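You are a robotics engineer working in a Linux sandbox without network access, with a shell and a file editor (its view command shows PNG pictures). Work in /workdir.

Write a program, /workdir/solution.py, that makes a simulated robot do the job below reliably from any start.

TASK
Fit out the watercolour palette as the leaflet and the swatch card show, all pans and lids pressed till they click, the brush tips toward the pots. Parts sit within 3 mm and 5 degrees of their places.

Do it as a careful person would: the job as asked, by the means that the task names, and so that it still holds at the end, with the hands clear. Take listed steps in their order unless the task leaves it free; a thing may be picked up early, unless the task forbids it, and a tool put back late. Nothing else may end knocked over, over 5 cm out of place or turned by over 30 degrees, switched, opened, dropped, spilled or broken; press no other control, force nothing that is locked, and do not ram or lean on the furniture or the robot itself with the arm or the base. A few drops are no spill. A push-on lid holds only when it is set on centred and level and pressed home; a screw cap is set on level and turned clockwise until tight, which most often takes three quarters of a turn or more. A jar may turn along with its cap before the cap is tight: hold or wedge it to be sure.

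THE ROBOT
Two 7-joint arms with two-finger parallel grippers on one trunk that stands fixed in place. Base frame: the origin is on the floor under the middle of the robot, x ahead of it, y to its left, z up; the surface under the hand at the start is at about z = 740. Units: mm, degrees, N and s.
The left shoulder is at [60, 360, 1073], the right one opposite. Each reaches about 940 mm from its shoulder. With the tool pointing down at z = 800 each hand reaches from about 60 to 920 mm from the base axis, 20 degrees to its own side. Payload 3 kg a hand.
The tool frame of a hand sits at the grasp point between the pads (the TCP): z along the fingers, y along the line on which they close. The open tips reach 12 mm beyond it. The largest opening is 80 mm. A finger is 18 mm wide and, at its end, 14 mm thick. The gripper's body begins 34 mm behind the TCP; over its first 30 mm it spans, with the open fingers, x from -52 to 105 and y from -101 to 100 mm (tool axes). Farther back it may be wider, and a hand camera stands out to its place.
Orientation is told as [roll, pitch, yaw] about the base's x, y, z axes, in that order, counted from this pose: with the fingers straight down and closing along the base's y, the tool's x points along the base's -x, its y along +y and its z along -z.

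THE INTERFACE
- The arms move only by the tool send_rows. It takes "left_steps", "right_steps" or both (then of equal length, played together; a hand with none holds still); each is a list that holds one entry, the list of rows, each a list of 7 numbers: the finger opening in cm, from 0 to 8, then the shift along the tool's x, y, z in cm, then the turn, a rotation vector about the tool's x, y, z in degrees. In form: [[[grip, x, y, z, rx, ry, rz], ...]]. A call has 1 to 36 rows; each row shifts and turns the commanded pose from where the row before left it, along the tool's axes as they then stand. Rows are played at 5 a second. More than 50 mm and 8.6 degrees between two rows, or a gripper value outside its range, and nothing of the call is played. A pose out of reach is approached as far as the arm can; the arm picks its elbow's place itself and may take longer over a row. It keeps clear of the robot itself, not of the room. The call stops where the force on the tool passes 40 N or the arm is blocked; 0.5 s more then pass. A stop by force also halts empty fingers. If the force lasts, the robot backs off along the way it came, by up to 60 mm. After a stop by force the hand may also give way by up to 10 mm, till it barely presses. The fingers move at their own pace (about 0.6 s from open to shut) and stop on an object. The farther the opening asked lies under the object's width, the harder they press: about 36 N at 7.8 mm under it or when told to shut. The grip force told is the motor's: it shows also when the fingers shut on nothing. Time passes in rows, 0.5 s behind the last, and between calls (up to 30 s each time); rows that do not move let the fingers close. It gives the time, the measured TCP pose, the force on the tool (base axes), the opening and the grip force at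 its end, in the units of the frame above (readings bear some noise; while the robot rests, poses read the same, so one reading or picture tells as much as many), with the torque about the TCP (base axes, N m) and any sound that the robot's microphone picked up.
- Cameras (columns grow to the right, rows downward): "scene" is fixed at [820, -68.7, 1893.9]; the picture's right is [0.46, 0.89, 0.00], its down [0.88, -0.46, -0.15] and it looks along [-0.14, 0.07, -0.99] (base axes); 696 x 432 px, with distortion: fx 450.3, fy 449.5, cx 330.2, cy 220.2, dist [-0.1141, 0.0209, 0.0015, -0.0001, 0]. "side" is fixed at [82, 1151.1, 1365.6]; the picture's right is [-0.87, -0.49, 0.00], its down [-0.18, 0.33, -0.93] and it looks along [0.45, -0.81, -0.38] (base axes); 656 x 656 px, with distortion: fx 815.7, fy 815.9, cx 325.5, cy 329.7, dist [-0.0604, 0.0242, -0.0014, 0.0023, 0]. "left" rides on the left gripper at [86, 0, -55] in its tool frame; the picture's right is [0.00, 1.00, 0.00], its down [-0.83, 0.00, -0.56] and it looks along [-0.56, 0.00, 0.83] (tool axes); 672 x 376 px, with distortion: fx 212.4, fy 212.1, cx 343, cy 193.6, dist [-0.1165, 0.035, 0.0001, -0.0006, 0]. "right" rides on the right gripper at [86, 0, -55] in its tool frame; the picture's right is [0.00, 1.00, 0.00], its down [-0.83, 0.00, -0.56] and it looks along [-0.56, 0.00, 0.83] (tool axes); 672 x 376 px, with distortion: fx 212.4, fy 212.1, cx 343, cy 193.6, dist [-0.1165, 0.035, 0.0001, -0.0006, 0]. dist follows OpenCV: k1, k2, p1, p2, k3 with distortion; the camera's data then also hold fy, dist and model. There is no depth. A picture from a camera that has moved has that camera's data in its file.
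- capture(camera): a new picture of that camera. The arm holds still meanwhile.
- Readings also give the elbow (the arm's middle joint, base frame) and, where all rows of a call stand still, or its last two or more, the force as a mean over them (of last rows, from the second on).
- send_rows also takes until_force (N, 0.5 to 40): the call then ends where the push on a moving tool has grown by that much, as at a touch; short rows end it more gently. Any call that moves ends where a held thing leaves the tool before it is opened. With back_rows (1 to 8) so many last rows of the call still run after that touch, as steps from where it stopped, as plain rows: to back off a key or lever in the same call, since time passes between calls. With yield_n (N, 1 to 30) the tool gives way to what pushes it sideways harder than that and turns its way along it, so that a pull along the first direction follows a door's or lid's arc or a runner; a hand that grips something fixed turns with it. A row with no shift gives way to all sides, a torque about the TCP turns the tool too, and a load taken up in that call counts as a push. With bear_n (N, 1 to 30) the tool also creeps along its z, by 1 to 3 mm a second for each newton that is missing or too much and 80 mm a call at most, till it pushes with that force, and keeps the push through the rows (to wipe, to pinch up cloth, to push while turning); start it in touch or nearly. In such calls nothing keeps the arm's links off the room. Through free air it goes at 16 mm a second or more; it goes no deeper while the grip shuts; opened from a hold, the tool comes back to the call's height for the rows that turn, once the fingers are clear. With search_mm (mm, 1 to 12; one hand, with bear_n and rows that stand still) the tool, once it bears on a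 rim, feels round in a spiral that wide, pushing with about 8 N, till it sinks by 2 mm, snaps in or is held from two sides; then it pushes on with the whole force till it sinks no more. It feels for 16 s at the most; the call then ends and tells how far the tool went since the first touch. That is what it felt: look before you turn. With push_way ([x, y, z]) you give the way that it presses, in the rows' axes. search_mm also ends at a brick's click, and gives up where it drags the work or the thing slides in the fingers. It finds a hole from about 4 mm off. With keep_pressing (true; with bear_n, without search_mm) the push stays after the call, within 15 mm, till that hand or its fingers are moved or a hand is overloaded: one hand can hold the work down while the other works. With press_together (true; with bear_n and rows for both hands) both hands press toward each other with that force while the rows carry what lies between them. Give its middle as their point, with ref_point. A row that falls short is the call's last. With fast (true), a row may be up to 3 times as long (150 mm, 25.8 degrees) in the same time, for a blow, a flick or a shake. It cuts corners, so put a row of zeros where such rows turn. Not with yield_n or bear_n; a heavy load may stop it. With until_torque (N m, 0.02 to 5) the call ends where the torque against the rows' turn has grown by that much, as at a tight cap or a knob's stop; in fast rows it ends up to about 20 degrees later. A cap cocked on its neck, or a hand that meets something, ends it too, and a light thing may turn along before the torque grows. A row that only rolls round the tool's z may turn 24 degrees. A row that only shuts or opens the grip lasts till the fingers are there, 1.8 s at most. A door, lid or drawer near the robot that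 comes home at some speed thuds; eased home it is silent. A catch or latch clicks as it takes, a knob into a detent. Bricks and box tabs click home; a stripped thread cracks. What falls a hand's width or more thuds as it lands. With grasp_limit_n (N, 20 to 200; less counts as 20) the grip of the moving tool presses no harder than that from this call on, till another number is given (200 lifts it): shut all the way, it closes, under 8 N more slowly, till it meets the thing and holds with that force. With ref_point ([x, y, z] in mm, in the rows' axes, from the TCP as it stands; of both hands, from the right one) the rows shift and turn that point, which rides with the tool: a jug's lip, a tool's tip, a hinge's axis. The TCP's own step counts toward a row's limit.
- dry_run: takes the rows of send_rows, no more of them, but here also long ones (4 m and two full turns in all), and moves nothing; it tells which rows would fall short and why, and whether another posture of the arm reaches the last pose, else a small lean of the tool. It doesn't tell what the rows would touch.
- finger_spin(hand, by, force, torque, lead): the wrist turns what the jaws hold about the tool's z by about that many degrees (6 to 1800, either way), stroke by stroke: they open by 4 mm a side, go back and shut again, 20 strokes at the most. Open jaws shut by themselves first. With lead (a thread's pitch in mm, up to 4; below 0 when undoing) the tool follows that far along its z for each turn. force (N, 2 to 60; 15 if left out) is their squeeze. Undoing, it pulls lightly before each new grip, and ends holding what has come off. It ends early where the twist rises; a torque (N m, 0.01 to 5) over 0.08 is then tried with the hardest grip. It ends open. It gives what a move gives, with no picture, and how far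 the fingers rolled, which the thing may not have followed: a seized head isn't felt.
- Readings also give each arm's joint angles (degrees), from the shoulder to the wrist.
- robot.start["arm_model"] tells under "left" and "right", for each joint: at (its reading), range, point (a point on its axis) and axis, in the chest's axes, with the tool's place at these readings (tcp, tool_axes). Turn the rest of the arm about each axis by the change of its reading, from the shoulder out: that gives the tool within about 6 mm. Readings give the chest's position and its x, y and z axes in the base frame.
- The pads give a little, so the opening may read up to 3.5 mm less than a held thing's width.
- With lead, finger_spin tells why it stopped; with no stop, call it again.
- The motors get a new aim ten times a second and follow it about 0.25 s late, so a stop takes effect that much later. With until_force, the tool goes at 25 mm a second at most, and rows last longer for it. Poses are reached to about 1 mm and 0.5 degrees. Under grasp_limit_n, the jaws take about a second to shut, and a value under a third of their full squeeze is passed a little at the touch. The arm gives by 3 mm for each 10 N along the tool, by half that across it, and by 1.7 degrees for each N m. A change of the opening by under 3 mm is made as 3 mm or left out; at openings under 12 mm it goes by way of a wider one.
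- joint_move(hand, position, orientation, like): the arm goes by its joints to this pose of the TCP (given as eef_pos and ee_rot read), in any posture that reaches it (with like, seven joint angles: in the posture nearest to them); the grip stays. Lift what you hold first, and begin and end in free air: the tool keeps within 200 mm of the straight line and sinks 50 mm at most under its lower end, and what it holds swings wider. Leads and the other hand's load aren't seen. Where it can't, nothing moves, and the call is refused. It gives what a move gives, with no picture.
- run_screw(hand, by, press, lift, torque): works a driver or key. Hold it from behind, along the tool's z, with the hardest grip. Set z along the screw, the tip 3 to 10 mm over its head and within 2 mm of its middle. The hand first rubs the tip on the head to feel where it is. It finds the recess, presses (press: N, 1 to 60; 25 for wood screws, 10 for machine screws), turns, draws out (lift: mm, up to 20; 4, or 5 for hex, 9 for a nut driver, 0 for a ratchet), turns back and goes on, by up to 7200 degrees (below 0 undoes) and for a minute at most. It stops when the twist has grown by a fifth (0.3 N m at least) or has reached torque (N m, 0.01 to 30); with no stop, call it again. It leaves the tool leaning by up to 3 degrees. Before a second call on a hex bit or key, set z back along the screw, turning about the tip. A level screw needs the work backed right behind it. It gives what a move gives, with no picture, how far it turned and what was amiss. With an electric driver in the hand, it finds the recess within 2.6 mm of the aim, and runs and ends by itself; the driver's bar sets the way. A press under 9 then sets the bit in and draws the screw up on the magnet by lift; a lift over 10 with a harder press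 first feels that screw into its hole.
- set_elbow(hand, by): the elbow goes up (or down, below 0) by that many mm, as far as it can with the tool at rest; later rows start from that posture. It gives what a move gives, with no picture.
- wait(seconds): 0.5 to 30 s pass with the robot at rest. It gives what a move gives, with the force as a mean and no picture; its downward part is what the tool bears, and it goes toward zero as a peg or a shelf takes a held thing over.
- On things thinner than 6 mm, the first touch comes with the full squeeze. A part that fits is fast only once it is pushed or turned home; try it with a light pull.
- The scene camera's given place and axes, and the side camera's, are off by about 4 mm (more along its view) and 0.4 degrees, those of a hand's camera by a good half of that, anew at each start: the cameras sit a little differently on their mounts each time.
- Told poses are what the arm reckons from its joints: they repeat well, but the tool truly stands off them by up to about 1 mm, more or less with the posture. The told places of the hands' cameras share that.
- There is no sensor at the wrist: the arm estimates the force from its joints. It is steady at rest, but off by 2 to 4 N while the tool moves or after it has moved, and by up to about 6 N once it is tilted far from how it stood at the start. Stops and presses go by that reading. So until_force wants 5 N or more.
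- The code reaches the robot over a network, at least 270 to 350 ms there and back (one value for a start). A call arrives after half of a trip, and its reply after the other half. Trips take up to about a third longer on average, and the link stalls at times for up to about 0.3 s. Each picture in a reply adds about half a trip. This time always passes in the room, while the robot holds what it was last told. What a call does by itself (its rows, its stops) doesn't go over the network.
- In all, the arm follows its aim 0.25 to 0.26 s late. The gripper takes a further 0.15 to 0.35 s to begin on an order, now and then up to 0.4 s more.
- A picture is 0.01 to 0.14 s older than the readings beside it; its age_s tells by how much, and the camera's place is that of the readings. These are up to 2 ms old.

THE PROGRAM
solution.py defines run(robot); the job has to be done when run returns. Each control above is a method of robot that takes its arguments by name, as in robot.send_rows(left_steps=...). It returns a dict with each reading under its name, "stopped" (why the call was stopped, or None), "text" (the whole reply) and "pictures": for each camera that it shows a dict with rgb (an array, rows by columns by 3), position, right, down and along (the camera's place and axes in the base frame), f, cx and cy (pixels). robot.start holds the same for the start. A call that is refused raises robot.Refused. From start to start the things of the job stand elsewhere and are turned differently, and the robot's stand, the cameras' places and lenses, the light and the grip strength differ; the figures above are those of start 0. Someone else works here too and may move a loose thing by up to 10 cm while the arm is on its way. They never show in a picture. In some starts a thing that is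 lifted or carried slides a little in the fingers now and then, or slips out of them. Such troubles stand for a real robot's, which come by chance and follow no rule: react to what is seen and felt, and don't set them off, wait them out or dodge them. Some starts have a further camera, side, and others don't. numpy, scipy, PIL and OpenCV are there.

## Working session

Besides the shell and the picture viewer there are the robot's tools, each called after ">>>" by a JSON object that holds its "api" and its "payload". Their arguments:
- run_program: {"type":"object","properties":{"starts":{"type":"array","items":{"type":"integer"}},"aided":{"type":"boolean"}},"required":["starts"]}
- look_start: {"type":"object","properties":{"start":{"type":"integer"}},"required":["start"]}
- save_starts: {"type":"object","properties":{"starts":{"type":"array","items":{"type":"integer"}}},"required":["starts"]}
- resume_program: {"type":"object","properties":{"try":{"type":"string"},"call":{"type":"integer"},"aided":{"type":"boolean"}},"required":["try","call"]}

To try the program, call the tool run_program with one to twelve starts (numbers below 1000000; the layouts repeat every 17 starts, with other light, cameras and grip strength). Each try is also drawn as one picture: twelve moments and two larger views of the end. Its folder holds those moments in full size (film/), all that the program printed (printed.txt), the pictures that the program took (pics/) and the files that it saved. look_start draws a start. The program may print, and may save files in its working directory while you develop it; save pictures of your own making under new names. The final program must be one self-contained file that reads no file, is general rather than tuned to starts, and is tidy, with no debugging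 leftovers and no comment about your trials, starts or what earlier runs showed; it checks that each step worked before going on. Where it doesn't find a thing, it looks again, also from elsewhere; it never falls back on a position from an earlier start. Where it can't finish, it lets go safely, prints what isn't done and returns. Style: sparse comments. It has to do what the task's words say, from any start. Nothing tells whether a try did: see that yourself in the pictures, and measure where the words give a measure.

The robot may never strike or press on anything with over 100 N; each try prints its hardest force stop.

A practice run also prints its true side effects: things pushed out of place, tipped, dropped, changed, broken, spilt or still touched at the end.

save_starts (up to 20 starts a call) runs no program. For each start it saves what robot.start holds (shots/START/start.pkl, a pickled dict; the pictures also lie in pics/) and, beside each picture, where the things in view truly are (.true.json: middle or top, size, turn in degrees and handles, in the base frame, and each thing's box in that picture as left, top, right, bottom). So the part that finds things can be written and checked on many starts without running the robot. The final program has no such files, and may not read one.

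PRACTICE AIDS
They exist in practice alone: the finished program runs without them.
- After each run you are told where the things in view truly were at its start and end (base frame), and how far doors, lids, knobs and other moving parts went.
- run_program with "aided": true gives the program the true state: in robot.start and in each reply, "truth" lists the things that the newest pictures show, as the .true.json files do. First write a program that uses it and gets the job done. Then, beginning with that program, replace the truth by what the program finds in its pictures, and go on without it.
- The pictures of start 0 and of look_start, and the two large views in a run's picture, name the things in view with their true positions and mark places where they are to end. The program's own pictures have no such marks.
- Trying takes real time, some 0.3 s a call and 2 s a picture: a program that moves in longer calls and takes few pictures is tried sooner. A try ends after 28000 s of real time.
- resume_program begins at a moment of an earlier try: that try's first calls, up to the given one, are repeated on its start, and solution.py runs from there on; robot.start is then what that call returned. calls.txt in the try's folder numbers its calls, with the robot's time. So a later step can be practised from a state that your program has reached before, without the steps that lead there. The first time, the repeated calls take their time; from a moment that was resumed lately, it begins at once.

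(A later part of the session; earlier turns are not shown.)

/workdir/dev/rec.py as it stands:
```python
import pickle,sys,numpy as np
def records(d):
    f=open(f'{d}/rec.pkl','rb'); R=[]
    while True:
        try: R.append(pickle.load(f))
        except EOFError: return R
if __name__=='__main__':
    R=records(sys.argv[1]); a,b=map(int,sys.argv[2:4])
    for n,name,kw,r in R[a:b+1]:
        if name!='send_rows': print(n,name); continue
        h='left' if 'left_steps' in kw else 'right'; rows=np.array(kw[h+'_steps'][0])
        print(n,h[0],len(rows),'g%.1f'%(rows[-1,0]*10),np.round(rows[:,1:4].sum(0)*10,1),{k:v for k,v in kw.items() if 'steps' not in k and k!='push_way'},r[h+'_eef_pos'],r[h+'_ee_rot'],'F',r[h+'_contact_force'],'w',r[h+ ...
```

```bash
cd /workdir && cat src/8_job.py
```

```text
class Job(Bench):
    """Brings the parts to their places."""

    def __init__(self, robot):
        super().__init__(robot)
        self.held = self.grasp = self.offset = self.origin = None
        self.middles = {hand: [0.0] for hand in HANDS}

    def check_colour(self, part):
        colour = part.colour
        self.assign(part.kind)
        if part.colour != colour:
            part.barred.clear()
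            raise Trouble(f'the {colour} {part.kind.name} is of another colour')

    def hover(self, part, grasp):
        """Makes sure from right above that a part is still there, and is the one that is meant."""
        self.travel(grasp.hand, raised(grasp.stance(part.kind, part.pose), 85))
        if not self.confirm(part, [self.arms.view(grasp.hand)], 5, 0.25):
            self.lose(part, 'is not where it was')
        self.check_colour(part)

    def pick(self, part, grasp):
        arms, hand, kind = self.arms, grasp.hand, part.kind
        part.barred.append(grasp)
        self.hover(part, grasp)
        stance = unwound(hand, grasp.stance(kind, part.pose))
        arms.grip(hand, grasp.width + grasp.gap)
        arms.move(hand, raised(stance, max(TABLE + POT.height + 20 - stance[2], 30)))
        arms.move(hand, stance, 10, until_force=12)
        if np.abs((stance - arms.stance(hand))[:4] / (1.5, 1.5, 0.7, 2)).max() > 1:
            arms.move(hand, stance)
        part.barred.clear()
        self.held, self.grasp = part, grasp
        self.origin = None if part.astray else part.pose
        place, axes = arms.tool(hand)
        self.offset = (part.pose[:3] + UP * kind.height / 2 - place) @ axes * (1, 0, 1)
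        self.phantoms.append(part.pose[:2])
        self.grasp_firmly()
        self.phantoms.pop()
        note('    gripped', arms.width(hand), arms.reading[f'{hand}_finger_force'], 'offset', self.offset)  #D
        if grasp.goal[2] > TABLE:
            view = self.look_past()
            if kind is PAN:
                note_hue(part, view)
                self.check_colour(part)

    def grasp_firmly(self):
        arms, hand, part = self.arms, self.grasp.hand, self.held
        arms.grip(hand, 0)
        if abs(arms.width(hand) - self.grasp.width + 1) > 2.5:
            part.pose, self.held = self.held_pose(), None
            if arms.width(hand) > 3:
                arms.grip(hand, min(arms.width(hand) + 8, 80))
            self.lose(part, 'is not in the hand')

    def held_pose(self):
        place, axes = self.arms.tool(self.grasp.hand)
        foot = place + axes @ self.offset - UP * self.held.kind.height / 2
        return pose_at(*foot, self.arms.stance(self.grasp.hand)[3] - self.grasp.turn)

    def holding_at(self, pose, foot):
        """The stance in which the held part stands over a pose, with its foot at that height."""
        angles = pose[3] + self.grasp.turn, self.grasp.lean, 0.0
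        middle = np.array([*pose[:2], foot + self.held.kind.height / 2])
        return np.array([*(middle - tool_axes(*angles) @ self.offset), *angles])

    def carry(self, pose, foot):
        self.held.pose = self.held_pose()
        self.travel(self.grasp.hand, self.holding_at(pose, foot), self.held)

    def look_past(self):
        """A view past the held part. It also tells where that lies in the hand, and how far it has slid down."""
        hand, part = self.grasp.hand, self.held
        view = self.arms.view(hand, wider=8)
        part.pose, axes = self.held_pose(), self.arms.tool(hand)[1]
        pose, share = fit([view], part.kind.outline, part.pose, (1.5, 1.5, 0, 0, 0, 0), (5, 5, 0))
        shift = (pose[:3] - part.pose[:3]) @ axes
        note('    in hand', view.call, shift, round(share, 2))  #D
        if share > 0.25 and abs(shift[1]) < 1.5:
            self.middles[hand].append(self.offset[1] + shift[1])
            self.offset[1] = np.mean(self.middles[hand])
            ray = view.origin - part.pose[:3] - UP * part.kind.height
            if part.kind is BRUSH:
                self.offset[0] += shift[0] / 2
            elif shift[0] > -3:
                self.offset -= axes[2] * shift[0] * ray[2] / np.linalg.norm(ray[:2])
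        part.pose = self.held_pose()
        return view.without([part.hull()])

    def refocus(self, views, too_high):
        """Close views tell better than the survey where the camera sits along its line of sight."""
        mount = self.arms.mounts[self.grasp.hand]
        mount[2] += np.clip(0.6 * too_high, -0.6, 0.6)
        for view in views:
            view.remount(mount)

    def aim(self, views):
        """Where the held part is to go, by these views. A lid goes by its pot, which has some play in the ring."""
        part = self.held
        goal = self.home(part, self.refit_palette(views, (4, 4, 1) if len(views) == 1 else None))
        goal[3] += part.kind.period * round(wrap(self.grasp.goal[3] - goal[3]) / part.kind.period)
        if part.kind is LID:
            clear = self.beside(views, TABLE, part, self.find(POT, part.colour))
            mouth = POT.outline[POT.outline[:, 2] > 0]
            pot, share = fit(clear, mouth, raised(goal, POT.seat - LID.seat), (0.7, 0.7, 0, 0, 0, 0))
            note('    pot', (pot - goal)[:2] @ turn(self.arms.stance(self.grasp.hand)[3])[:2, :2], round(share, 2))  #D
            if share > 0.25:
                goal[:2] = pot[:2]
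        self.refocus(views, goal[2] - TABLE - part.kind.seat)
        return goal

    def seat(self):
        """Lowers the held part into its place, and tells whether it went in."""
        arms, hand, kind = self.arms, self.grasp.hand, self.held.kind
        self.carry(self.grasp.goal, TABLE + max(47, kind.rim + 25))
        views, floor = [self.look_past()], TABLE + kind.seat
        lowest_miss = floor + 0.65 * (kind.rim - kind.seat)
        for _ in range(2):
            near = TABLE + kind.rim + (12 if kind is LID else 5)
            arms.move(hand, self.holding_at(self.aim(views), near), 15, until_force=15)
            views = [views[0], self.look_past()]
            goal = self.aim(views)
            arms.move(hand, self.holding_at(goal, TABLE + kind.rim + 1.5), 15, until_force=15)
            arms.bear(hand, 7)
            note('    first', self.held.name, 'off', (self.held_pose() - goal)[:3] @ turn(arms.stance(hand)[3]), round(self.held_pose()[2] - floor, 2))  #D
            if self.held_pose()[2] > lowest_miss and not arms.clicked:
                arms.bear(hand, 10, search_mm=3)
                note('    searched', (self.held_pose() - goal)[:3] @ turn(arms.stance(hand)[3]), round(self.held_pose()[2] - floor, 2))  #D
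            if self.held_pose()[2] < lowest_miss or arms.clicked:
                return True
            arms.bear(hand, EASED)
            arms.rise(hand, self.holding_at(goal, TABLE + max(47, kind.rim + 25))[2])
            views = [self.look_past()]
        return False

    def put_in(self):
        arms, hand, part, kind = self.arms, self.grasp.hand, self.held, self.held.kind
        arms.clicked = seated = False
        try:
            seated = self.seat()
            if seated:
                if not arms.clicked:
                    arms.bear(hand, kind.press)
                if kind.clicks and not arms.clicked:
                    arms.bear(hand, kind.press, search_mm=3)
                    note('    searched again', arms.clicked)  #D
                note('    pressed', part.name, arms.clicked, round(self.held_pose()[2] - TABLE - kind.seat, 2))  #D
                arms.bear(hand, EASED)
        except Trouble:
            if not arms.clicked:
                raise
        if not arms.clicked and (kind.clicks or not seated):
            part.misses.append((hand, arms.stance(hand)[3]))
            self.palette_moved = True
            raise Trouble(f'the {part.name} does not go in')
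        part.done = arms.clicked
        self.let_go(kind.release)
        if kind.clicks:
            part.done = arms.clicked or self.press(part)
        else:
            arms.rise(hand, arms.stance(hand)[2] + 30)
            part.done = self.miss(part, [arms.view(hand)]) < NEAR

    def press(self, part):
        """Presses a part home with the shut fingertips, and tells whether it clicked."""
        def cost(hand, stance):
            way = np.linalg.norm(unwound(hand, stance) - arms.stance(hand))
            return awkwardness(hand, stance, 0, blocks) + way / 200

        arms, blocks, over = self.arms, self.blocks(), part.pose[:3] + UP * (part.kind.height + 20)
        stances = [np.array([*over, part.pose[3] + turned, 0, 0]) for turned in range(0, 360, 90)]
        hand, stance = min(product(HANDS, stances), key=lambda option: cost(*option))
        self.travel(hand, raised(stance, 20))
        arms.grip(hand, 0)
        arms.move(hand, stance, 10, until_force=12)
        arms.clicked = False
        for force in (20, 30):
            if not arms.clicked:
                arms.bear(hand, force)
        arms.bear(hand, EASED)
        arms.rise(hand, stance[2] + 25)
        return arms.clicked

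    def let_go(self, wider):
        arms, hand, part = self.arms, self.grasp.hand, self.held
        part.pose, self.held = self.held_pose(), None
        arms.grip(hand, self.grasp.width + wider)
        arms.rise(hand, part.pose[2] + part.kind.height + 35, 15)

    def set_down(self, spots):
        """Leaves the held part on the first of these spots that turns out to be free."""
        arms, hand, part = self.arms, self.grasp.hand, self.held
        for spot in spots:
            self.carry(spot, TABLE + 26)
            arms.bear(hand, 6, rows=16)
            arms.bear(hand, EASED)
            note('    set down', spot[:4], self.held_pose()[:4])  #D
            if self.held_pose()[2] < spot[2] + 8 + part.kind.slide:
                self.let_go(OPEN)
                part.pose[2] = spot[2]
                return
        raise Trouble(f'there is no room for the {part.name}')

    def free_hand(self):
        part = self.held
        self.grasp_firmly()
        origin, self.origin = self.origin, None
        spots = islice(free_spots(part.kind, self.grasp, self.held_pose(), self.blocks(part)), 0, 90, 30)
        self.set_down(chain([] if origin is None else [origin], spots))

    def roll_over(self, part, grasp):
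        """Rolls a tumbled pan over by quarter turns, each with a new grip. How it lies then is left to be seen."""
        arms, hand, (first, last) = self.arms, grasp.hand, ROLLING
        self.hover(part, replace(grasp, lean=0))
        self.forget(part)
        arms.grip(hand, grasp.width + OPEN)
        self.travel(hand, rolling_stance(part.pose, grasp.turn, first, 50))
        try:
            for height in (6, 10)[-part.kind.quarters:]:
                arms.move(hand, rolling_stance(part.pose, grasp.turn, first, height + 8), 10, until_force=12)
                arms.move(hand, rolling_stance(part.pose, grasp.turn, first, height), 10, until_force=12)
                arms.grip(hand, 0)
                if abs(arms.width(hand) - grasp.width) > 4:
                    raise Trouble(f'the {part.name} is not in the hand')
                for lean, middle in ((first, 22), (last, 24), (last, 19 - height)):
                    arms.move(hand, rolling_stance(part.pose, grasp.turn, lean, middle), 15)
                arms.grip(hand, grasp.width + OPEN)
        finally:
            arms.grip(hand, grasp.width + OPEN)

    def step(self, part):
        """One move of a part toward its place."""
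        beneath = self.find(POT, part.colour) if part.kind is LID else None
        grasp = plan_move(part, self.home(part), self.palette[:3], self.blocks(part, beneath))
        note('STEP', part.name, self.arms.reading['clock'], grasp and (grasp.hand, grasp.turn, grasp.lean, grasp.roll, grasp.gap, grasp.higher, part.kind.quarters, grasp.goal is not None and grasp.goal[:4]))  #D
        if grasp is None and part.barred:
            part.barred.clear()
            raise Trouble(f'no grasp has worked on the {part.name}')
        if grasp is None:
            self.phantoms.append(part.pose[:2])
            self.lose(part, 'cannot be taken where it seems to be')
        if grasp.goal is None:
            self.roll_over(part, grasp)
        elif grasp.goal[2] > TABLE:
            self.pick(part, grasp)
            self.put_in()
        else:
            self.pick(part, grasp)
            self.set_down([grasp.goal])

    def bring(self, kind, colour):
        for _ in range(10):
            try:
                if self.held:
                    self.free_hand()
                self.search()
                self.settle_colours(kind)
                part = self.find(kind, colour)
                if part is None or part.done or kind is LID and not self.is_done(POT, colour):
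                    return
                self.step(part)
            except Trouble as trouble:
                note('TROUBLE', self.arms.robot.n, trouble)  #D
                print(f'{colour} {kind.name}: {trouble}')

    def miss(self, part, views):
        """How far from its place these views, or else two closer ones, show the part; infinite if they show none."""
        for again in (False, True):
            views = self.look_round(part.pose, 150) if again else views
            home = self.home(part, self.fit_palette(views)[0])
            pose, share = fit(self.beside(views, home[2], part), part.kind.outline, home, (2, 2, 0, 1, 0, 0), (4, 4, 0))
            note('    review', part.name, [v.call for v in views], (pose - home)[:3] @ turn(home[3]), round((pose - home)[3], 2), round(share, 2))  #D
            miss = np.linalg.norm((pose - home)[:2]) if share > 0.25 else np.inf
            if miss < NEAR:
                break
        return miss

    def review(self):
        """Checks that all that was put in is still in its place. A shut lid vouches for its pot."""
        if self.held:
            self.free_hand()
        self.search()
        views = self.look_round(self.palette, 190)
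        self.refit_palette(views)
        for part in self.parts:
            if part.done and not (part.kind is POT and self.is_done(LID, part.colour)):
                miss = self.miss(part, views)
                if part.kind.clicks and NEAR <= miss < np.inf:
                    self.press(part)
                else:
                    part.done = miss < NEAR

    def undone(self):
        return [(kind, colour) for kind in KINDS for colour in kind.places if not self.is_done(kind, colour)]

    def fit_out(self):
        self.survey()
        for _ in range(2):
            for kind, colour in self.undone():
                self.bring(kind, colour)
            try:
                self.review()
                if not self.undone():
                    return
            except Trouble as trouble:
                print(trouble)
            self.leads.append(self.palette[:2])

    def withdraw(self):
        """Sets down what is still held, at the worst right where it is, and takes both hands away."""
        for last in (False, False, True):
            try:
                if self.held and last:
                    self.arms.bear(self.grasp.hand, 6, rows=30)
                    self.let_go(OPEN)
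                elif self.held:
                    self.free_hand()
                for hand in HANDS:
                    self.park(hand)
                return
            except Trouble as trouble:
                print(trouble)


def run(robot):
    robot = recorded(robot)  #D
    job = Job(robot)
    try:
        job.fit_out()
    except Trouble as trouble:
        print(trouble)
    job.withdraw()
    for kind, colour in job.undone():
        print(f'not done: the {colour} {kind.name}')
    note('END', [p.name for p in job.parts if not p.done], len(job.parts), job.arms.reading['clock'])  #D
```

```bash
cd /workdir && cat dev/sum.sh dev/ev.sh dev/rlog.sh dev/same.sh; grep -n "TROUBLE\|pop\|STEP beige" runs/022_start42/log.txt | head -20
```

```text
#!/bin/sh
# short summary of a run's log
python - "$@" <<'P'
import sys,re
for d in sys.argv[1:]:
    print('==',d); line=''
    for l in open(d+'/log.txt'):
        w=l.split()
        if l.startswith('STEP'):
            if line: print(line)
            line=' '.join(w[1:4])+' '+re.sub(r"[(']|array.*|, ",lambda m:' ' if m[0]==', ' else '',' '.join(w[4:])).replace('right','r').replace('left','l')
        elif l.startswith('    confirm'): line+=' c'+w[-1]
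        elif l.startswith('    in hand'): line+=' h%.1f/%s'%(float(l.split('[')[1].split()[0]),w[-1])
        elif l.startswith('    first'): line+=' F'+re.sub(r'\s+',' ',l.split('off')[1].strip())
        elif l.startswith(('    searched','    pot','    SLID')): line+=' '+re.sub(r'\s+',' ',l.strip())
        elif l.startswith('    pressed'): line+=' P'+w[-2][0]+w[-1]
        elif 'heard: pop' in l or 'thud' in l: line+=' '+l.split('heard')[1][:14]
        elif l.startswith(('TROUBLE','straight','END')) or l.startswith('  seen') and line: line+='\n   '+l.strip()[:120]
        elif l.startswith('    review') and ('brush' in l or float(w[-1])<.5 and 'pot' not in l): line+='\n   '+l.strip()[:120]
    print(line)
P
#!/bin/sh
# events of a run: troubles and what followed
for d in "$@"; do echo "== $d"; awk '/^TROUBLE/{t=1} t&&/^(STEP|TROUBLE|  seen|  ident|END|straight)/{print} /^    pressed/{if(t)print; t=0} /^END/&&!t{print}' $d/log.txt | sed -E 's/ +/ /g; s/array\(//; s/stopped in row//; s/; the commanded pose.*//' | cut -c1-125 | uniq; done
#!/bin/sh
# replays runs against the dev build, keeping its log in /tmp/rp/NAME/log.txt
export OMP_NUM_THREADS=1 OPENBLAS_NUM_THREADS=1
cd /workdir; mkdir -p /tmp/rp; cat src/[0-9]*.py dev/devhead.py | sed 's/^    robot = recorded(robot)  #D$//' > /tmp/rp/dev.py
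echo "$@" | xargs -n1 -P2 sh -c 'n=$(basename $0); rm -rf /tmp/rp/$n; mkdir -p /tmp/rp/$n; cd /tmp/rp/$n; python /workdir/dev/replay.py /tmp/rp/dev.py /workdir/$0' 2>&1 | grep -E '^/workdir|Error|line [0-9]' | cut -c10-130
#!/bin/sh
# replays runs against the final build
cd /workdir; ./build.sh final /tmp/final.py; export OMP_NUM_THREADS=1 OPENBLAS_NUM_THREADS=1
echo "$@" | xargs -n1 -P2 python dev/replay.py /tmp/final.py 2>&1 | grep -E '^runs|Error|line [0-9]' | cut -c1-120
173:      reply 119 ['heard: pop', 'stopped in row 2 (right hand): the held thing left the tool; the commanded pose is now the measured one']
338:STEP beige pan 468.2 ('right', 0, 0, 0, 10.0, 0, 0, array([512.9 ,  93.6 , 752.  , 420.47]))
364:      reply 250 ['heard: pop']
366:TROUBLE 250 the beige pan does not go in
382:STEP beige pan 531.2 ('right', 0, 0, 0, 10.0, 0, 0, array([512.68,  92.87, 752.  , 420.73]))
```

```bash
cd /workdir && sed -n 160,182p runs/022_start42/log.txt | cut -c1-200; echo ...; sed -n 338,405p runs/022_start42/log.txt | cut -c1-200
```

```text
    in hand 111 [ 0.23 -0.38  0.  ] 0.61
    palette [111] [485.24  39.24 739.82 240.73  -0.1   -0.19] 0.57
      move right [561.33  67.67 777.6   60.73   0.     0.  ] miss [-0.03 -0.93  0.07] [ 0.1  -0.1   0.13]
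      slack right 113 [ 0.65 -0.09 -0.  ] aim off [-0.2  -0.31  0.09]
    in hand 113 [-0.38 -0.01  0.  ] 0.5
    palette [111, 113] [485.12  39.21 739.94 240.7   -0.09  -0.21] 0.59
      move right [561.21  67.6  773.85  60.7    0.     0.  ] miss [ 0.01  0.16 -0.23] [-0.  -0.1 -0.4]
      bear 7 {} [560.82  67.55 770.12  61.     0.1   -0.1 ] [0.3, -1.0, 7.5] False
    first red pan off [-0.21  0.3   0.2 ] 0.37
      reply 116 ['heard: snap']
      bear 22 {} [560.92  67.05 768.92  61.1    0.2   -0.2 ] [-0.4, -1.1, 21.6] True
    pressed red pan True -0.83
      bear 4.0 {} [560.82  67.05 768.92  61.1    0.2   -0.1 ] [3.2, 2.1, 3.6] True
      reply 119 ['heard: pop', 'stopped in row 2 (right hand): the held thing left the tool; the commanded pose is now the measured one']
      move right [560.02  65.95 798.17  61.     0.2   -0.1 ] miss [  0.2    0.   -15.65] [-0. -0. -0.]
      reply 120 ['heard: snap']
      move right [560.02  65.95 798.17  61.     0.2   -0.1 ] miss [0.1  0.2  0.15] [-0. -0. -0.]
STEP pink pan 255.4 ('left', 180, 0, 0, 10.0, 0, 0, array([548.03,  44.04, 752.  ,  60.7 ]))
      move right [560.05  66.02 920.    61.     0.2   -0.1 ] miss [-0.43 -0.47  0.42] [0.  0.  0.1]
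      move right [ 600. -540.  920.    0.    0.    0.] miss [-0.38 -0.45  0.12] [ 0.1 -0.2 -0.1]
      move left [631.07 315.95 843.2  -50.88   0.     0.  ] miss [-0.38 -0.07 -0.39] [0.3  0.1  0.02]
      slack left 124 [-0.8  -0.84  0.  ] aim off [-0.21 -0.6  -0.21]
    confirm pink pan [124] [630.98 315.87 740.   128.05   0.     0.  ] moved [-0.1  -0.08  0.   -1.07] 0.55
...
STEP beige pan 468.2 ('right', 0, 0, 0, 10.0, 0, 0, array([512.9 ,  93.6 , 752.  , 420.47]))
      move right [526.22 116.79 843.2   60.6    0.2    0.03] miss [-0.5  -0.6  -1.58] [-0.27  0.2   0.  ]
      move right [ 654.27 -204.54  843.2   140.96    0.      0.  ] miss [ 0.65 -0.07 -0.28] [ 0.    0.   -0.04]
      slack right 236 [ 0.38 -0.43  0.05] aim off [ 0.16 -0.12 -0.04]
    confirm beige pan [236] [ 653.91 -205.93  740.    142.6     0.      0.  ] moved [-0.36 -1.39  0.    1.64] 0.7
      move right [ 653.91 -205.93  798.    142.6     0.      0.  ] miss [-0.06  0.24  0.37] [-0.1 -0.1 -0.1]
      move right [ 653.91 -205.93  758.2   142.6     0.      0.  ] miss [-0.56  0.04 -0.43] [-0.1 -0.1 -0.1]
    gripped 29.0 24.2 offset [ 0.49 -0.   11.77]
      slack right 241 [ 0.57 -0.45  0.1 ] aim off [-0.18 -0.09 -0.34]
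    in hand 241 [-0.94  0.62  0.  ] 0.75
    hue beige beige [ 0.12 -0.09 -0.46]
      move right [ 653.54 -206.    783.12  142.7     0.1     0.1 ] miss [-0.3   0.9   0.09] [-0. -0. -0.]
      move right [513.13  94.04 804.12  60.47   0.     0.  ] miss [ 0.41 -0.04 -0.  ] [ 0.2   0.1  -0.33]
      slack right 244 [-0.12  0.45 -0.4 ] aim off [-0.42  0.86 -0.5 ]
    in hand 244 [ 1.63 -0.03  0.  ] 0.4
    palette [244] [483.69  38.58 739.89 240.48  -0.15  -0.13] 0.71
      move right [513.14  93.73 777.84  60.48   0.     0.  ] miss [-0.09 -0.24 -0.22] [0.2  0.1  0.18]
      slack right 246 [ 0.53 -0.12  0.  ] aim off [ 0.59 -0.73  0.25]
    in hand 246 [-0.43  0.32 -0.  ] 0.57
    palette [244, 246] [483.47  38.6  740.21 240.44  -0.12  -0.1 ] 0.65
      move right [512.97  93.72 774.04  60.44   0.     0.  ] miss [ 0.73  0.3  -0.02] [-0.1  -0.3   0.14]
      bear 7 {} [513.    94.22 769.92  60.6   -0.3   -0.6 ] [-1.2, -0.4, 7.8] False
    first beige pan off [ 0.39  0.09 -0.16] -0.02
      reply 249 ['heard: snap']
      bear 22 {} [513.1   94.02 768.72  60.8   -0.    -0.5 ] [0.1, -0.7, 21.7] True
    pressed beige pan True -1.22
      reply 250 ['heard: pop']
      bear 4.0 {} [512.9   93.72 768.72  60.6    0.1   -0.5 ] [1.1, 2.3, 4.6] False
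TROUBLE 250 the beige pan does not go in
      move right [512.9   93.72 789.94  60.6    0.1   -0.5 ] miss [-1.   -0.3  -1.83] [-0.1  0.2 -0. ]
      move right [ 653.52 -205.63  784.07  142.6     0.      0.  ] miss [-0.62 -0.45 -1.75] [ 0.  -0.3  0.3]
      bear 6 {} [ 652.5  -205.48  759.62  142.7    -0.      0.4 ] [0.8, 1.4, 0.3] False
      bear 4.0 {} [ 652.8  -205.18  757.62  142.7    -0.1     0.2 ] [0.1, -0.1, 4.3] False
    set down [ 653.91 -205.93  740.    142.6 ] [ 653.18 -205.52  739.68  142.7 ]
      move right [ 652.8  -205.18  786.68  142.7    -0.1     0.2 ] miss [ 0.2  -0.5  -2.06] [-0.2 -0.1 -0. ]
      move right [ 652.87 -205.35  920.    142.7    -0.07    0.27] miss [ 0.13 -0.53 -1.28] [-0.13 -0.07 -0.  ]
      move right [ 600. -540.  920.    0.    0.    0.] miss [-0.   -1.58 -2.08] [-0.2  0.2  0.1]
      move left [599.79 540.29 928.92  -0.03  -0.03   0.03] miss [-0.32  0.17 -0.37] [-0.07  0.07  0.07]
      move left [498.96  11.77 928.92 -60.   -20.     0.  ] miss [ 0.91 -0.31  0.73] [0.07 0.   0.09]
      slack left 262 [-0.49  0.2  -0.04] aim off [1.08 0.09 0.35]
      move left [498.96  65.42 928.92  60.   -20.     0.  ] miss [-0.01  0.03 -0.11] [ 0.1  -0.   -0.28]
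      slack left 264 [-0.59  0.16  0.26] aim off [-0.11 -0.01  0.23]
palette again [483.72  38.21 740.   240.82   0.     0.  ] 0.495788102734116
    palette [262, 264] [483.68  38.05 740.44 240.73  -0.08   0.02] 0.66
STEP beige pan 531.2 ('right', 0, 0, 0, 10.0, 0, 0, array([512.68,  92.87, 752.  , 420.73]))
      move left [600. 540. 920.  -0.   0.   0.] miss [1.44 0.62 0.12] [0.2 0.  0.1]
      move right [ 653.18 -205.52  843.2   142.7     0.      0.  ] miss [ 0.22  0.34 -0.48] [-0.1 -0.2  0.2]
      slack right 267 [ 0.68 -0.65 -0.15] aim off [ 0.3  -0.3  -0.47]
    confirm beige pan [267] [ 652.35 -206.71  740.    142.85    0.      0.  ] moved [-0.83 -1.19  0.    0.15] 0.63
      move right [ 652.35 -206.71  798.    142.85    0.      0.  ] miss [-0.1  -0.8   0.57] [ 0.3   0.2  -0.05]
      move right [ 652.35 -206.71  758.2   142.85    0.      0.  ] miss [-0.1   0.4  -0.03] [ 0.3   0.2  -0.15]
    gripped 29.0 24.0 offset [ 0.28  0.   12.17]
      slack right 272 [ 0.73 -0.35 -0.05] aim off [0.08 0.47 0.28]
    in hand 272 [ 0.66  0.49 -0.  ] 0.58
    hue beige beige [ 0.11 -0.1  -0.47]
      move right [ 652.4  -206.1   784.63  143.      0.2     0.1 ] miss [ 0.2  -0.7  -0.06] [ 0.1  0.1 -0.1]
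      move right [512.84  93.11 805.62  60.73   0.     0.  ] miss [ 0.65 -0.31 -0.36] [ 0.1  -0.   -0.27]
      slack right 275 [-0.22 -0.28 -0.15] aim off [-0.51 -0.14 -0.34]
    in hand 275 [ 0.67  0.48 -0.  ] 0.53
    palette [275] [483.14  38.3  740.13 240.58  -0.15  -0.14] 0.67
      move right [512.44  93.3  778.69  60.58   0.     0.  ] miss [-0.29 -0.03 -0.03] [0.2  0.   0.08]
      slack right 277 [ 0.82 -0.39 -0.15] aim off [ 0.84 -0.14 -0.02]
    in hand 277 [-0.24  0.38 -0.  ] 0.57
    palette [275, 277] [483.24  38.36 739.93 240.55  -0.15  -0.18] 0.69
      move right [512.57  93.33 775.03  60.55   0.     0.  ] miss [-0.18  0.32 -0.16] [0.2  0.   0.05]
      reply 279 ['heard: snap']
      bear 7 {} [512.99  93.85 769.17  60.5    0.1   -0.3 ] [2.0, -1.3, 6.8] True
    first beige pan off [ 0.68 -0.17 -1.64] -1.76
```

```bash
cd /workdir && python dev/rec.py runs/022_start42 246 256 2>&1 | cut -c1-260
```

```text
246 capture
247 r 2 g0.0 [-0.3  1.   4. ] {'until_force': 15} [513.9, 93.8, 774.0] [0.1, -0.3, 60.3] F [0.4, -0.2, 0.6] w 29.0 24.1 t 490.9 []
248 r 8 g0.0 [0. 0. 0.] {'bear_n': 7, 'yield_n': 2} [513.2, 94.0, 769.9] [-0.6, 0.3, 60.6] F [-1.2, -0.4, 7.8] w 29.0 23.9 t 493.3 []
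249 r 8 g0.0 [0. 0. 0.] {'bear_n': 22, 'yield_n': 2} [513.3, 93.8, 768.7] [-0.5, 0.0, 60.8] F [0.1, -0.7, 21.7] w 29.0 23.8 t 495.7 ['heard: snap']
250 r 8 g0.0 [0. 0. 0.] {'bear_n': 4.0, 'yield_n': 2} [513.1, 93.5, 768.7] [-0.5, -0.1, 60.6] F [1.1, 2.3, 4.6] w 29.0 23.8 t 498.1 ['heard: pop']
251 r 3 g0.0 [0. 0. 0.] {} [513.1, 93.5, 768.7] [-0.5, -0.1, 60.7] F [1.7, 2.6, 4.8] w 29.0 23.6 t 499.5 []
252 r 2 g0.0 [ -0.   -0.2 -21.2] {} [512.1, 93.2, 788.1] [-0.4, 0.1, 60.6] F [1.9, 0.2, -1.2] w 29.0 23.8 t 500.8 []
253 r 12 g0.0 [289.5 -90.4   5.8] {} [653.1, -206.3, 782.3] [0.0, -0.3, 142.3] F [0.2, 0.0, 0.2] w 29.0 23.9 t 504.1 []
254 r 16 g0.0 [0. 0. 0.] {'bear_n': 6, 'yield_n': 2} [652.7, -205.7, 759.6] [0.4, 0.0, 142.7] F [0.8, 1.4, 0.3] w 29.0 24.2 t 508.1 []
255 r 8 g0.0 [0. 0. 0.] {'bear_n': 4.0, 'yield_n': 2} [653.0, -205.4, 757.6] [0.2, 0.1, 142.7] F [0.1, -0.1, 4.3] w 29.0 24.2 t 510.5 []
256 r 3 g40.0 [0. 0. 0.] {} [653.0, -205.3, 757.6] [0.4, 0.0, 142.7] F [0.9, 1.1, 0.2] w 40.0 0.1 t 512.6 []
```

>>> {"api": "run_program", "payload": {"starts": [43,44,45,46]}}

```text
start 43: the program ran to its end; ended at 978 s after 502 calls; force stops 0; side effects: none; picture: runs/023_start43/film.png
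truly, at the start (base frame, mm): watercolour palette middle [537.0, 20.0, 753.0], turned -83.0 degrees; water pot middle [833.0, -452.0, 759.0], turned 171.0 degrees; water pot middle [747.0, -275.0, 759.0], turned -77.0 degrees; watercolour brush middle [770.0, 299.0, 758.0], turned -90.0 degrees; watercolour brush middle [730.0, 299.0, 758.0], turned -90.0 degrees; watercolour pan middle [560.0, -194.0, 746.0], turned -54.0 degrees; watercolour pan middle [461.0, 392.0, 746.0], turned -87.0 degrees; watercolour pan middle [624.0, -281.0, 746.0], turned 4.0 degrees; watercolour pan middle [650.0, 218.0, 746.0], turned -86.0 degrees; watercolour pan middle [750.0, 65.0, 746.0], turned -116.0 degrees; watercolour pan middle [472.0, -382.0, 746.0], turned 90.0 degrees; watercolour pan middle [521.0, 341.0, 746.0], turned -125.0 degrees; watercolour pan middle [738.0, -447.0, 746.0], turned 66.0 degrees; watercolour pan middle [700.0, -123.0, 746.0], turned 150.0 degrees; watercolour pan middle [752.0, 422.0, 746.0], turned 50.0 degrees; watercolour pan middle [540.0, 263.0, 746.0], turned 10.0 degrees
truly, at the end (base frame, mm): watercolour palette middle [538.0, 20.0, 753.0], turned -83.0 degrees; water pot middle [601.0, -70.0, 770.0], turned 178.0 degrees; water pot middle [542.0, -77.0, 770.0], turned -68.0 degrees; watercolour brush middle [490.0, 33.0, 763.0], turned -83.0 degrees; watercolour brush middle [462.0, 29.0, 763.0], turned -83.0 degrees; watercolour pan middle [575.0, 141.0, 757.0], turned -83.0 degrees; watercolour pan middle [578.0, 115.0, 757.0], turned -83.0 degrees; watercolour pan middle [582.0, 88.0, 757.0], turned 96.0 degrees; watercolour pan middle [585.0, 61.0, 757.0], turned -83.0 degrees; watercolour pan middle [589.0, 34.0, 757.0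], turned -82.0 degrees; watercolour pan middle [592.0, 7.0, 757.0], turned 97.0 degrees; watercolour pan middle [521.0, 135.0, 757.0], turned -83.0 degrees; watercolour pan middle [525.0, 108.0, 757.0], turned 97.0 degrees; watercolour pan middle [528.0, 81.0, 757.0], turned 97.0 degrees; watercolour pan middle [532.0, 54.0, 757.0], turned 97.0 degrees; watercolour pan middle [535.0, 28.0, 757.0], turned 98.0 degrees
black brush: there is no room for the black brush
END [] 18 978.0

start 44: the program ran to its end; ended at 1099 s after 530 calls; force stops 0; side effects: none; picture: runs/023_start44/film.png
truly, at the start (base frame, mm): watercolour palette middle [576.0, -92.0, 753.0], turned 165.0 degrees; water pot middle [881.0, -420.0, 759.0], turned -179.0 degrees; water pot middle [733.0, -336.0, 759.0], turned -170.0 degrees; watercolour brush middle [683.0, 287.0, 758.0], turned -62.0 degrees; watercolour brush middle [648.0, 268.0, 758.0], turned -62.0 degrees; watercolour pan middle [536.0, -462.0, 746.0], turned -83.0 degrees; watercolour pan middle [580.0, 151.0, 746.0], turned 171.0 degrees; watercolour pan middle [449.0, -305.0, 746.0], turned -80.0 degrees; watercolour pan middle [481.0, 85.0, 746.0], turned 6.0 degrees; watercolour pan middle [396.0, 288.0, 746.0], turned 84.0 degrees; watercolour pan middle [605.0, -367.0, 746.0], turned 138.0 degrees; watercolour pan middle [644.0, 87.0, 746.0], turned 17.0 degrees; watercolour pan middle [816.0, -364.0, 746.0], turned 171.0 degrees; watercolour pan middle [780.0, -214.0, 746.0], turned 109.0 degrees; watercolour pan middle [539.0, 178.0, 746.0], turned -173.0 degrees; watercolour pan middle [784.0, 59.0, 746.0], turned 102.0 degrees
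truly, at the end (base frame, mm): watercolour palette middle [575.0, -93.0, 753.0], turned 164.0 degrees; water pot middle [468.0, -116.0, 770.0], turned -144.0 degrees; water pot middle [484.0, -58.0, 770.0], turned -158.0 degrees; watercolour brush middle [607.0, -53.0, 763.0], turned 164.0 degrees; watercolour brush middle [615.0, -26.0, 763.0], turned 164.0 degrees; watercolour pan middle [673.0, -174.0, 757.0], turned -15.0 degrees; watercolour pan middle [647.0, -167.0, 757.0], turned 164.0 degrees; watercolour pan middle [621.0, -160.0, 757.0], turned 164.0 degrees; watercolour pan middle [595.0, -152.0, 757.0], turned -15.0 degrees; watercolour pan middle [569.0, -145.0, 757.0], turned 165.0 degrees; watercolour pan middle [543.0, -138.0, 757.0], turned 165.0 degrees; watercolour pan middle [688.0, -122.0, 757.0], turned -17.0 degrees; watercolour pan middle [662.0, -115.0, 757.0], turned 164.0 degrees; watercolour pan middle [636.0, -108.0, 757.0], turned 164.0 degrees; watercolour pan middle [610.0, -100.0, 757.0], turned 164.0 degrees; watercolour pan middle [584.0, -93.0, 757.0], turned 164.0 degrees
teal pan: stopped in row 8 (right hand): the held thing left the tool; the commanded pose is now the measured one
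teal pan: the teal pan is not in the hand
green pot: stopped in row 6 (right hand): the held thing left the tool; the commanded pose is now the measured one
green pot: the green pot is not in the hand
END [] 18 1098.6

start 45: the program ran to its end; ended at 948 s after 485 calls; force stops 0; side effects: none; picture: runs/023_start45/film.png
truly, at the start (base frame, mm): watercolour palette middle [690.0, 0.0, 753.0], turned -90.0 degrees; water pot middle [486.0, -84.0, 759.0], turned 87.0 degrees; water pot middle [804.0, -255.0, 759.0], turned 167.0 degrees; watercolour brush middle [744.0, 264.0, 758.0], turned -102.0 degrees; watercolour brush middle [705.0, 272.0, 758.0], turned -102.0 degrees; watercolour pan middle [505.0, -163.0, 746.0], turned 88.0 degrees; watercolour pan middle [604.0, 405.0, 746.0], turned -74.0 degrees; watercolour pan middle [821.0, -155.0, 746.0], turned -137.0 degrees; watercolour pan middle [527.0, 248.0, 746.0], turned -148.0 degrees; watercolour pan middle [567.0, 22.0, 746.0], turned -6.0 degrees; watercolour pan middle [841.0, -440.0, 746.0], turned 41.0 degrees; watercolour pan middle [486.0, 64.0, 746.0], turned 69.0 degrees; watercolour pan middle [474.0, 1.0, 746.0], turned -47.0 degrees; watercolour pan middle [609.0, -337.0, 746.0], turned 145.0 degrees; watercolour pan middle [509.0, 113.0, 746.0], turned -66.0 degrees; watercolour pan middle [841.0, 72.0, 746.0], turned 6.0 degrees
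truly, at the end (base frame, mm): watercolour palette middle [689.0, 0.0, 753.0], turned -90.0 degrees; water pot middle [742.0, -97.0, 770.0], turned 72.0 degrees; water pot middle [681.0, -98.0, 770.0], turned 167.0 degrees; watercolour brush middle [643.0, 19.0, 763.0], turned -90.0 degrees; watercolour brush middle [614.0, 18.0, 763.0], turned -90.0 degrees; watercolour pan middle [741.0, 116.0, 757.0], turned 90.0 degrees; watercolour pan middle [741.0, 89.0, 757.0], turned -90.0 degrees; watercolour pan middle [741.0, 62.0, 757.0], turned -90.0 degrees; watercolour pan middle [741.0, 35.0, 757.0], turned -90.0 degrees; watercolour pan middle [741.0, 8.0, 757.0], turned -90.0 degrees; watercolour pan middle [741.0, -19.0, 757.0], turned 91.0 degrees; watercolour pan middle [687.0, 116.0, 757.0], turned 90.0 degrees; watercolour pan middle [687.0, 89.0, 757.0], turned -90.0 degrees; watercolour pan middle [687.0, 62.0, 757.0], turned 90.0 degrees; watercolour pan middle [687.0, 35.0, 757.0], turned -91.0 degrees; watercolour pan middle [687.0, 8.0, 757.0], turned 90.0 degrees
END [] 18 948.3

start 46: the program ran to its end; ended at 4220 s after 1587 calls; force stops 0; side effects: none; picture: runs/023_start46/film.png
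truly, at the start (base frame, mm): watercolour palette middle [444.0, 30.0, 753.0], turned 174.0 degrees; water pot middle [566.0, -225.0, 759.0], turned 87.0 degrees; water pot middle [690.0, -260.0, 759.0], turned -52.0 degrees; watercolour brush middle [715.0, 300.0, 758.0], turned -62.0 degrees; watercolour brush middle [679.0, 282.0, 758.0], turned -62.0 degrees; watercolour pan middle [609.0, -433.0, 746.0], turned -119.0 degrees; watercolour pan middle [647.0, 92.0, 746.0], turned -165.0 degrees; watercolour pan middle [428.0, -286.0, 746.0], turned 102.0 degrees; watercolour pan middle [468.0, 169.0, 746.0], turned -131.0 degrees; watercolour pan middle [452.0, 396.0, 746.0], turned 4.0 degrees; watercolour pan middle [539.0, -338.0, 746.0], turned 103.0 degrees; watercolour pan middle [400.0, 270.0, 746.0], turned -70.0 degrees; watercolour pan middle [567.0, -288.0, 746.0], turned 23.0 degrees; watercolour pan middle [649.0, -331.0, 746.0], turned 48.0 degrees; watercolour pan middle [565.0, 394.0, 746.0], turned -17.0 degrees; watercolour pan middle [661.0, -47.0, 746.0], turned 45.0 degrees
truly, at the end (base frame, mm): watercolour palette middle [444.0, 30.0, 753.0], turned 174.0 degrees; water pot middle [566.0, -225.0, 759.0], turned 87.0 degrees; water pot middle [690.0, -260.0, 759.0], turned -52.0 degrees; watercolour brush middle [715.0, 300.0, 758.0], turned -62.0 degrees; watercolour brush middle [679.0, 282.0, 758.0], turned -62.0 degrees; watercolour pan middle [608.0, -433.0, 746.0], turned -115.0 degrees; watercolour pan middle [647.0, 92.0, 746.0], turned -165.0 degrees; watercolour pan middle [428.0, -286.0, 746.0], turned 102.0 degrees; watercolour pan middle [468.0, 169.0, 746.0], turned -131.0 degrees; watercolour pan middle [452.0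, 396.0, 746.0], turned 4.0 degrees; watercolour pan middle [539.0, -338.0, 746.0], turned 103.0 degrees; watercolour pan middle [400.0, 270.0, 746.0], turned -70.0 degrees; watercolour pan middle [567.0, -288.0, 746.0], turned 23.0 degrees; watercolour pan middle [649.0, -331.0, 746.0], turned 48.0 degrees; watercolour pan middle [565.0, 394.0, 746.0], turned -17.0 degrees; watercolour pan middle [661.0, -47.0, 746.0], turned 45.0 degrees
here it was
green pot: the palette is not where it was
green pot: the palette is not where it was
green pot: the palette is not where it was
green pot: the palette is not where it was
blue lid: the palette is not where it was
blue lid: the palette is not where it was
blue lid: the palette is not where it was
blue lid: the palette is not where it was
blue lid: the palette is not where it was
blue lid: the palette is not where it was
blue lid: the palette is not where it was
blue lid: the palette is not where it was
blue lid: the palette is not where it was
blue lid: the palette is not where it was
green lid: the palette is not where it was
green lid: the palette is not where it was
green lid: the palette is not where it was
green lid: the palette is not where it was
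green lid: the palette is not where it was
green lid: the palette is not where it was
green lid: the palette is not where it was
green lid: the palette is not where it was
green lid: the palette is not where it was
green lid: the palette is not where it was
red brush: the palette is not where it was
red brush: the palette is not where it was
red brush: the palette is not where it was
red brush: the palette is not where it was
red brush: the palette is not where it was
red brush: the palette is not where it was
red brush: the palette is not where it was
red brush: the palette is not where it was
red brush: the palette is not where it was
red brush: the palette is not where it was
black brush: the palette is not where it was
black brush: the palette is not where it was
black brush: the palette is not where it was
black brush: the palette is not where it was
black brush: the palette is not where it was
black brush: the palette is not where it was
black brush: the palette is not where it was
black brush: the palette is not where it was
black brush: the palette is not where it was
black brush: the palette is not where it was
the palette is not where it was
not done: the yellow pan
not done: the orange pan
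not done: the red pan
not done: the pink pan
not done: the purple pan
not done: the blue pan
not done: the teal pan
not done: the green pan
not done: the beige pan
not done: the brown pan
not done: the grey pan
not done: the black pan
not done: the blue pot
not done: the green pot
not done: the blue lid
not done: the green lid
not done: the red brush
not done: the black brush
END ['red brush', 'black brush', 'blue pot', 'green pot', 'blue lid', 'green lid', 'red pan', 'yellow pan', 'orang 18 4220.3
```

```bash
cd /workdir && grep -v "slack\|      move" runs/023_start46/log.txt | sed -n 1,75p | cut -c1-190; grep "    palette " runs/023_start46/log.txt | awk '{print $NF}' | sort | uniq -c | sort -k2 -n
```

```text
palette [472.58  27.04 740.   174.02   0.     0.  ] 0.26208080881527945
calibrated [477.98  26.33 740.   174.28   0.     0.  ] [ 0.28 -0.4  -1.92  0.19  0.13 -0.19 -0.15  0.07  0.03] [-0.31  1.28 -4.75  0.02  0.16 -0.04  0.15 -0.07  0.13]
leaflet [ 773.95 -103.57  740.      4.33    0.      0.  ] 0.6482015230504713
card [859.6  322.94 740.   -29.4    0.     0.  ] 0.6810953015242001
calibrated [477.59  26.81 740.   174.25   0.     0.  ] [ 0.39 -0.29 -2.15  0.16  0.17 -0.14 -0.58  0.09  0.03] [ 0.25  1.38 -6.12  0.04  0.04 -0.13  0.58 -0.09  0.14]
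  seen brush 0 [705.51 317.68 753.   298.26] 1.09 [0.64 0.6  2.74] 2
  seen brush 0 [670.16 299.04 753.   297.65] 1.04 [0.55 0.58 1.72] 1
  seen pot 0 [ 565.99 -225.95  740.      0.  ] 1.24 [0.7 0.7 3.2] 2
  seen pot 0 [ 690.36 -259.16  740.      0.  ] 1.16 [0.69 0.68 4.1 ] 1
  seen lid 0 [ 708.71 -401.52  740.      0.  ] 1.34 [0.73 0.76 2.78] 2
  seen lid 0 [ 611.28 -151.41  740.      0.  ] 0.92 [0.45 0.68 4.29] 1
  seen pan 0 [ 428.88 -286.43  740.    102.63] 1.54 [0.77 0.78 0.12] 12
  seen pan 0 [ 609.45 -433.7   740.     60.28] 1.48 [0.74 0.76 0.31] 11
  seen pan 0 [647.77  91.72 740.    14.75] 1.48 [0.76 0.74 0.54] 10
  seen pan 0 [467.35 170.57 740.    49.39] 1.43 [0.74 0.69 0.04] 9
  seen pan 0 [ 649.43 -331.69  740.     48.3 ] 1.4 [0.68 0.73 0.04] 8
  seen pan 0 [ 539.12 -338.82  740.    102.31] 1.39 [0.67 0.75 0.55] 7
  seen pan 0 [ 566.9  -289.07  740.     24.14] 1.35 [0.62 0.75 0.54] 6
  seen pan 0 [ 532.42 -504.62  740.     12.38] 1.33 [0.64 0.77 1.53] 5
  seen pan 0 [399.52 270.12 740.   109.51] 1.31 [0.64 0.69 0.28] 4
  seen pan 0 [661.14 -47.09 740.    45.28] 1.24 [0.54 0.71 0.13] 3
  seen pan 0 [452.9  397.42 740.     2.59] 1.14 [0.55 0.62 0.54] 2
  seen pan 0 [566.44 395.45 740.   165.4 ] 1.08 [0.51 0.61 0.96] 1
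  colours [('black', 1.5, 2.4), ('grey', 0.1, 2.4)]
    confirm black pan [55, 57] [ 532.68 -503.59  740.     13.73    0.      0.  ] moved [0.26 1.03 0.   1.35] 0.76
  colours [('black', 1.3, 2.4), ('grey', 0.1, 2.4)]
    confirm grey pan [59, 61] [660.65 -45.88 740.    44.78   0.     0.  ] moved [-0.49  1.21  0.   -0.5 ] 0.65
  colours [('black', 1.3, 2.3), ('grey', 0.1, 2.3)]
STEP yellow pan 149.3 ('right', 0, 0, 0, 10.0, 0, 0, array([587.75, -37.04, 752.  , 354.25]))
    confirm yellow pan [64] [ 608.76 -432.57  740.     62.11    0.      0.  ] moved [-0.68  1.13  0.    1.83] 0.82
    gripped 28.6 45.2 offset [-0.04  0.   11.74]
    in hand 69 [-0.1   0.14 -0.  ] 0.57
    hue yellow yellow [ 0.35  0.19 -1.1 ]
    in hand 72 [2.78 0.23 0.  ] 0.17
    palette [72] [477.98  27.43 740.73 174.07  -0.26   0.1 ] 0.4
    in hand 74 [ 2.77 -0.34  0.  ] 0.25
    palette [72, 74] [478.1   27.49 740.46 174.1   -0.32   0.13] 0.39
      bear 7 {} [588.15 -36.43 770.89  -5.9    0.1    0.  ] [0.0, -2.4, 6.7] False
    first yellow pan off [ 0.09  0.11 -1.43] -0.85
      bear 22 {} [588.25 -36.43 770.59  -5.8    0.2    0.3 ] [-2.5, -3.0, 21.3] False
      reply 78 ['the right tool went since the first touch: [-0.3, -0.9, -1.9]']
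      bear 22 {'search_mm': 3} [587.65 -37.33 768.79  -8.6   -0.4   -0.4 ] [-3.6, -2.0, 6.6] False
    searched again False
    pressed yellow pan False -2.95
      bear 4.0 {} [587.45 -37.33 768.79  -7.7    0.2   -0.2 ] [2.2, -0.3, 2.5] False
TROUBLE 79 the yellow pan does not go in
      bear 6 {} [ 608.15 -432.83  758.89   65.1     0.8     1.  ] [-2.0, -0.6, 4.1] False
      bear 4.0 {} [ 607.95 -432.83  758.89   65.2     0.8     0.9 ] [-0.3, -0.3, 3.4] False
    set down [ 608.76 -432.57  740.     62.11] [ 607.89 -432.55  739.15   65.2 ]
palette again [463.69  28.34 740.   174.27   0.     0.  ] 0.11464605962551816
    palette [91, 94] [483.12  26.39 739.54 174.28  -0.07   0.07] 0.27
TROUBLE 94 the palette is not where it was
palette again [463.59  28.26 740.   174.27   0.     0.  ] 0.1151507266115149
    palette [96, 98] [473.61  27.26 739.81 174.27  -0.13  -0.05] 0.3
TROUBLE 98 the palette is not where it was
palette again [463.45  28.38 740.   174.28   0.     0.  ] 0.1263625444051961
    palette [100, 102] [473.53  27.39 739.82 174.29  -0.15  -0.05] 0.29
TROUBLE 102 the palette is not where it was
palette again [463.66  28.3  740.   174.26   0.     0.  ] 0.11879339073777229
    palette [104, 106] [477.56  26.92 739.56 174.27  -0.13   0.07] 0.27
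TROUBLE 106 the palette is not where it was
palette again [463.68  28.35 740.   174.25   0.     0.  ] 0.11696634908631226
    palette [108, 110] [473.72  27.34 739.68 174.26  -0.12  -0.04] 0.29
TROUBLE 110 the palette is not where it was
palette again [462.85  28.2  740.   354.23   0.     0.  ] 0.10220786703124264
    palette [112, 114] [477.14  26.88 739.52 174.29  -0.12   0.1 ] 0.26
TROUBLE 114 the palette is not where it was
palette again [462.88  28.24 740.   354.2    0.     0.  ] 0.10646596121357499
    palette [116, 118] [473.68  27.29 739.92 174.27  -0.12  -0.06] 0.29
TROUBLE 118 the palette is not where it was
palette again [463.59  28.34 740.   174.27   0.     0.  ] 0.11104777255399091
    palette [120, 122] [473.56  27.34 739.72 174.27  -0.12  -0.05] 0.3
TROUBLE 122 the palette is not where it was
palette again [462.9   28.25 740.   354.21   0.     0.  ] 0.10722682759115032
    palette [124, 126] [473.43  27.32 739.85 174.28  -0.14  -0.04] 0.3
      2 0.2
      1 0.21
      2 0.22
      1 0.23
      2 0.24
      3 0.25
     14 0.26
     26 0.27
     15 0.28
     99 0.29
    159 0.3
     37 0.31
      1 0.39
      1 0.4
```

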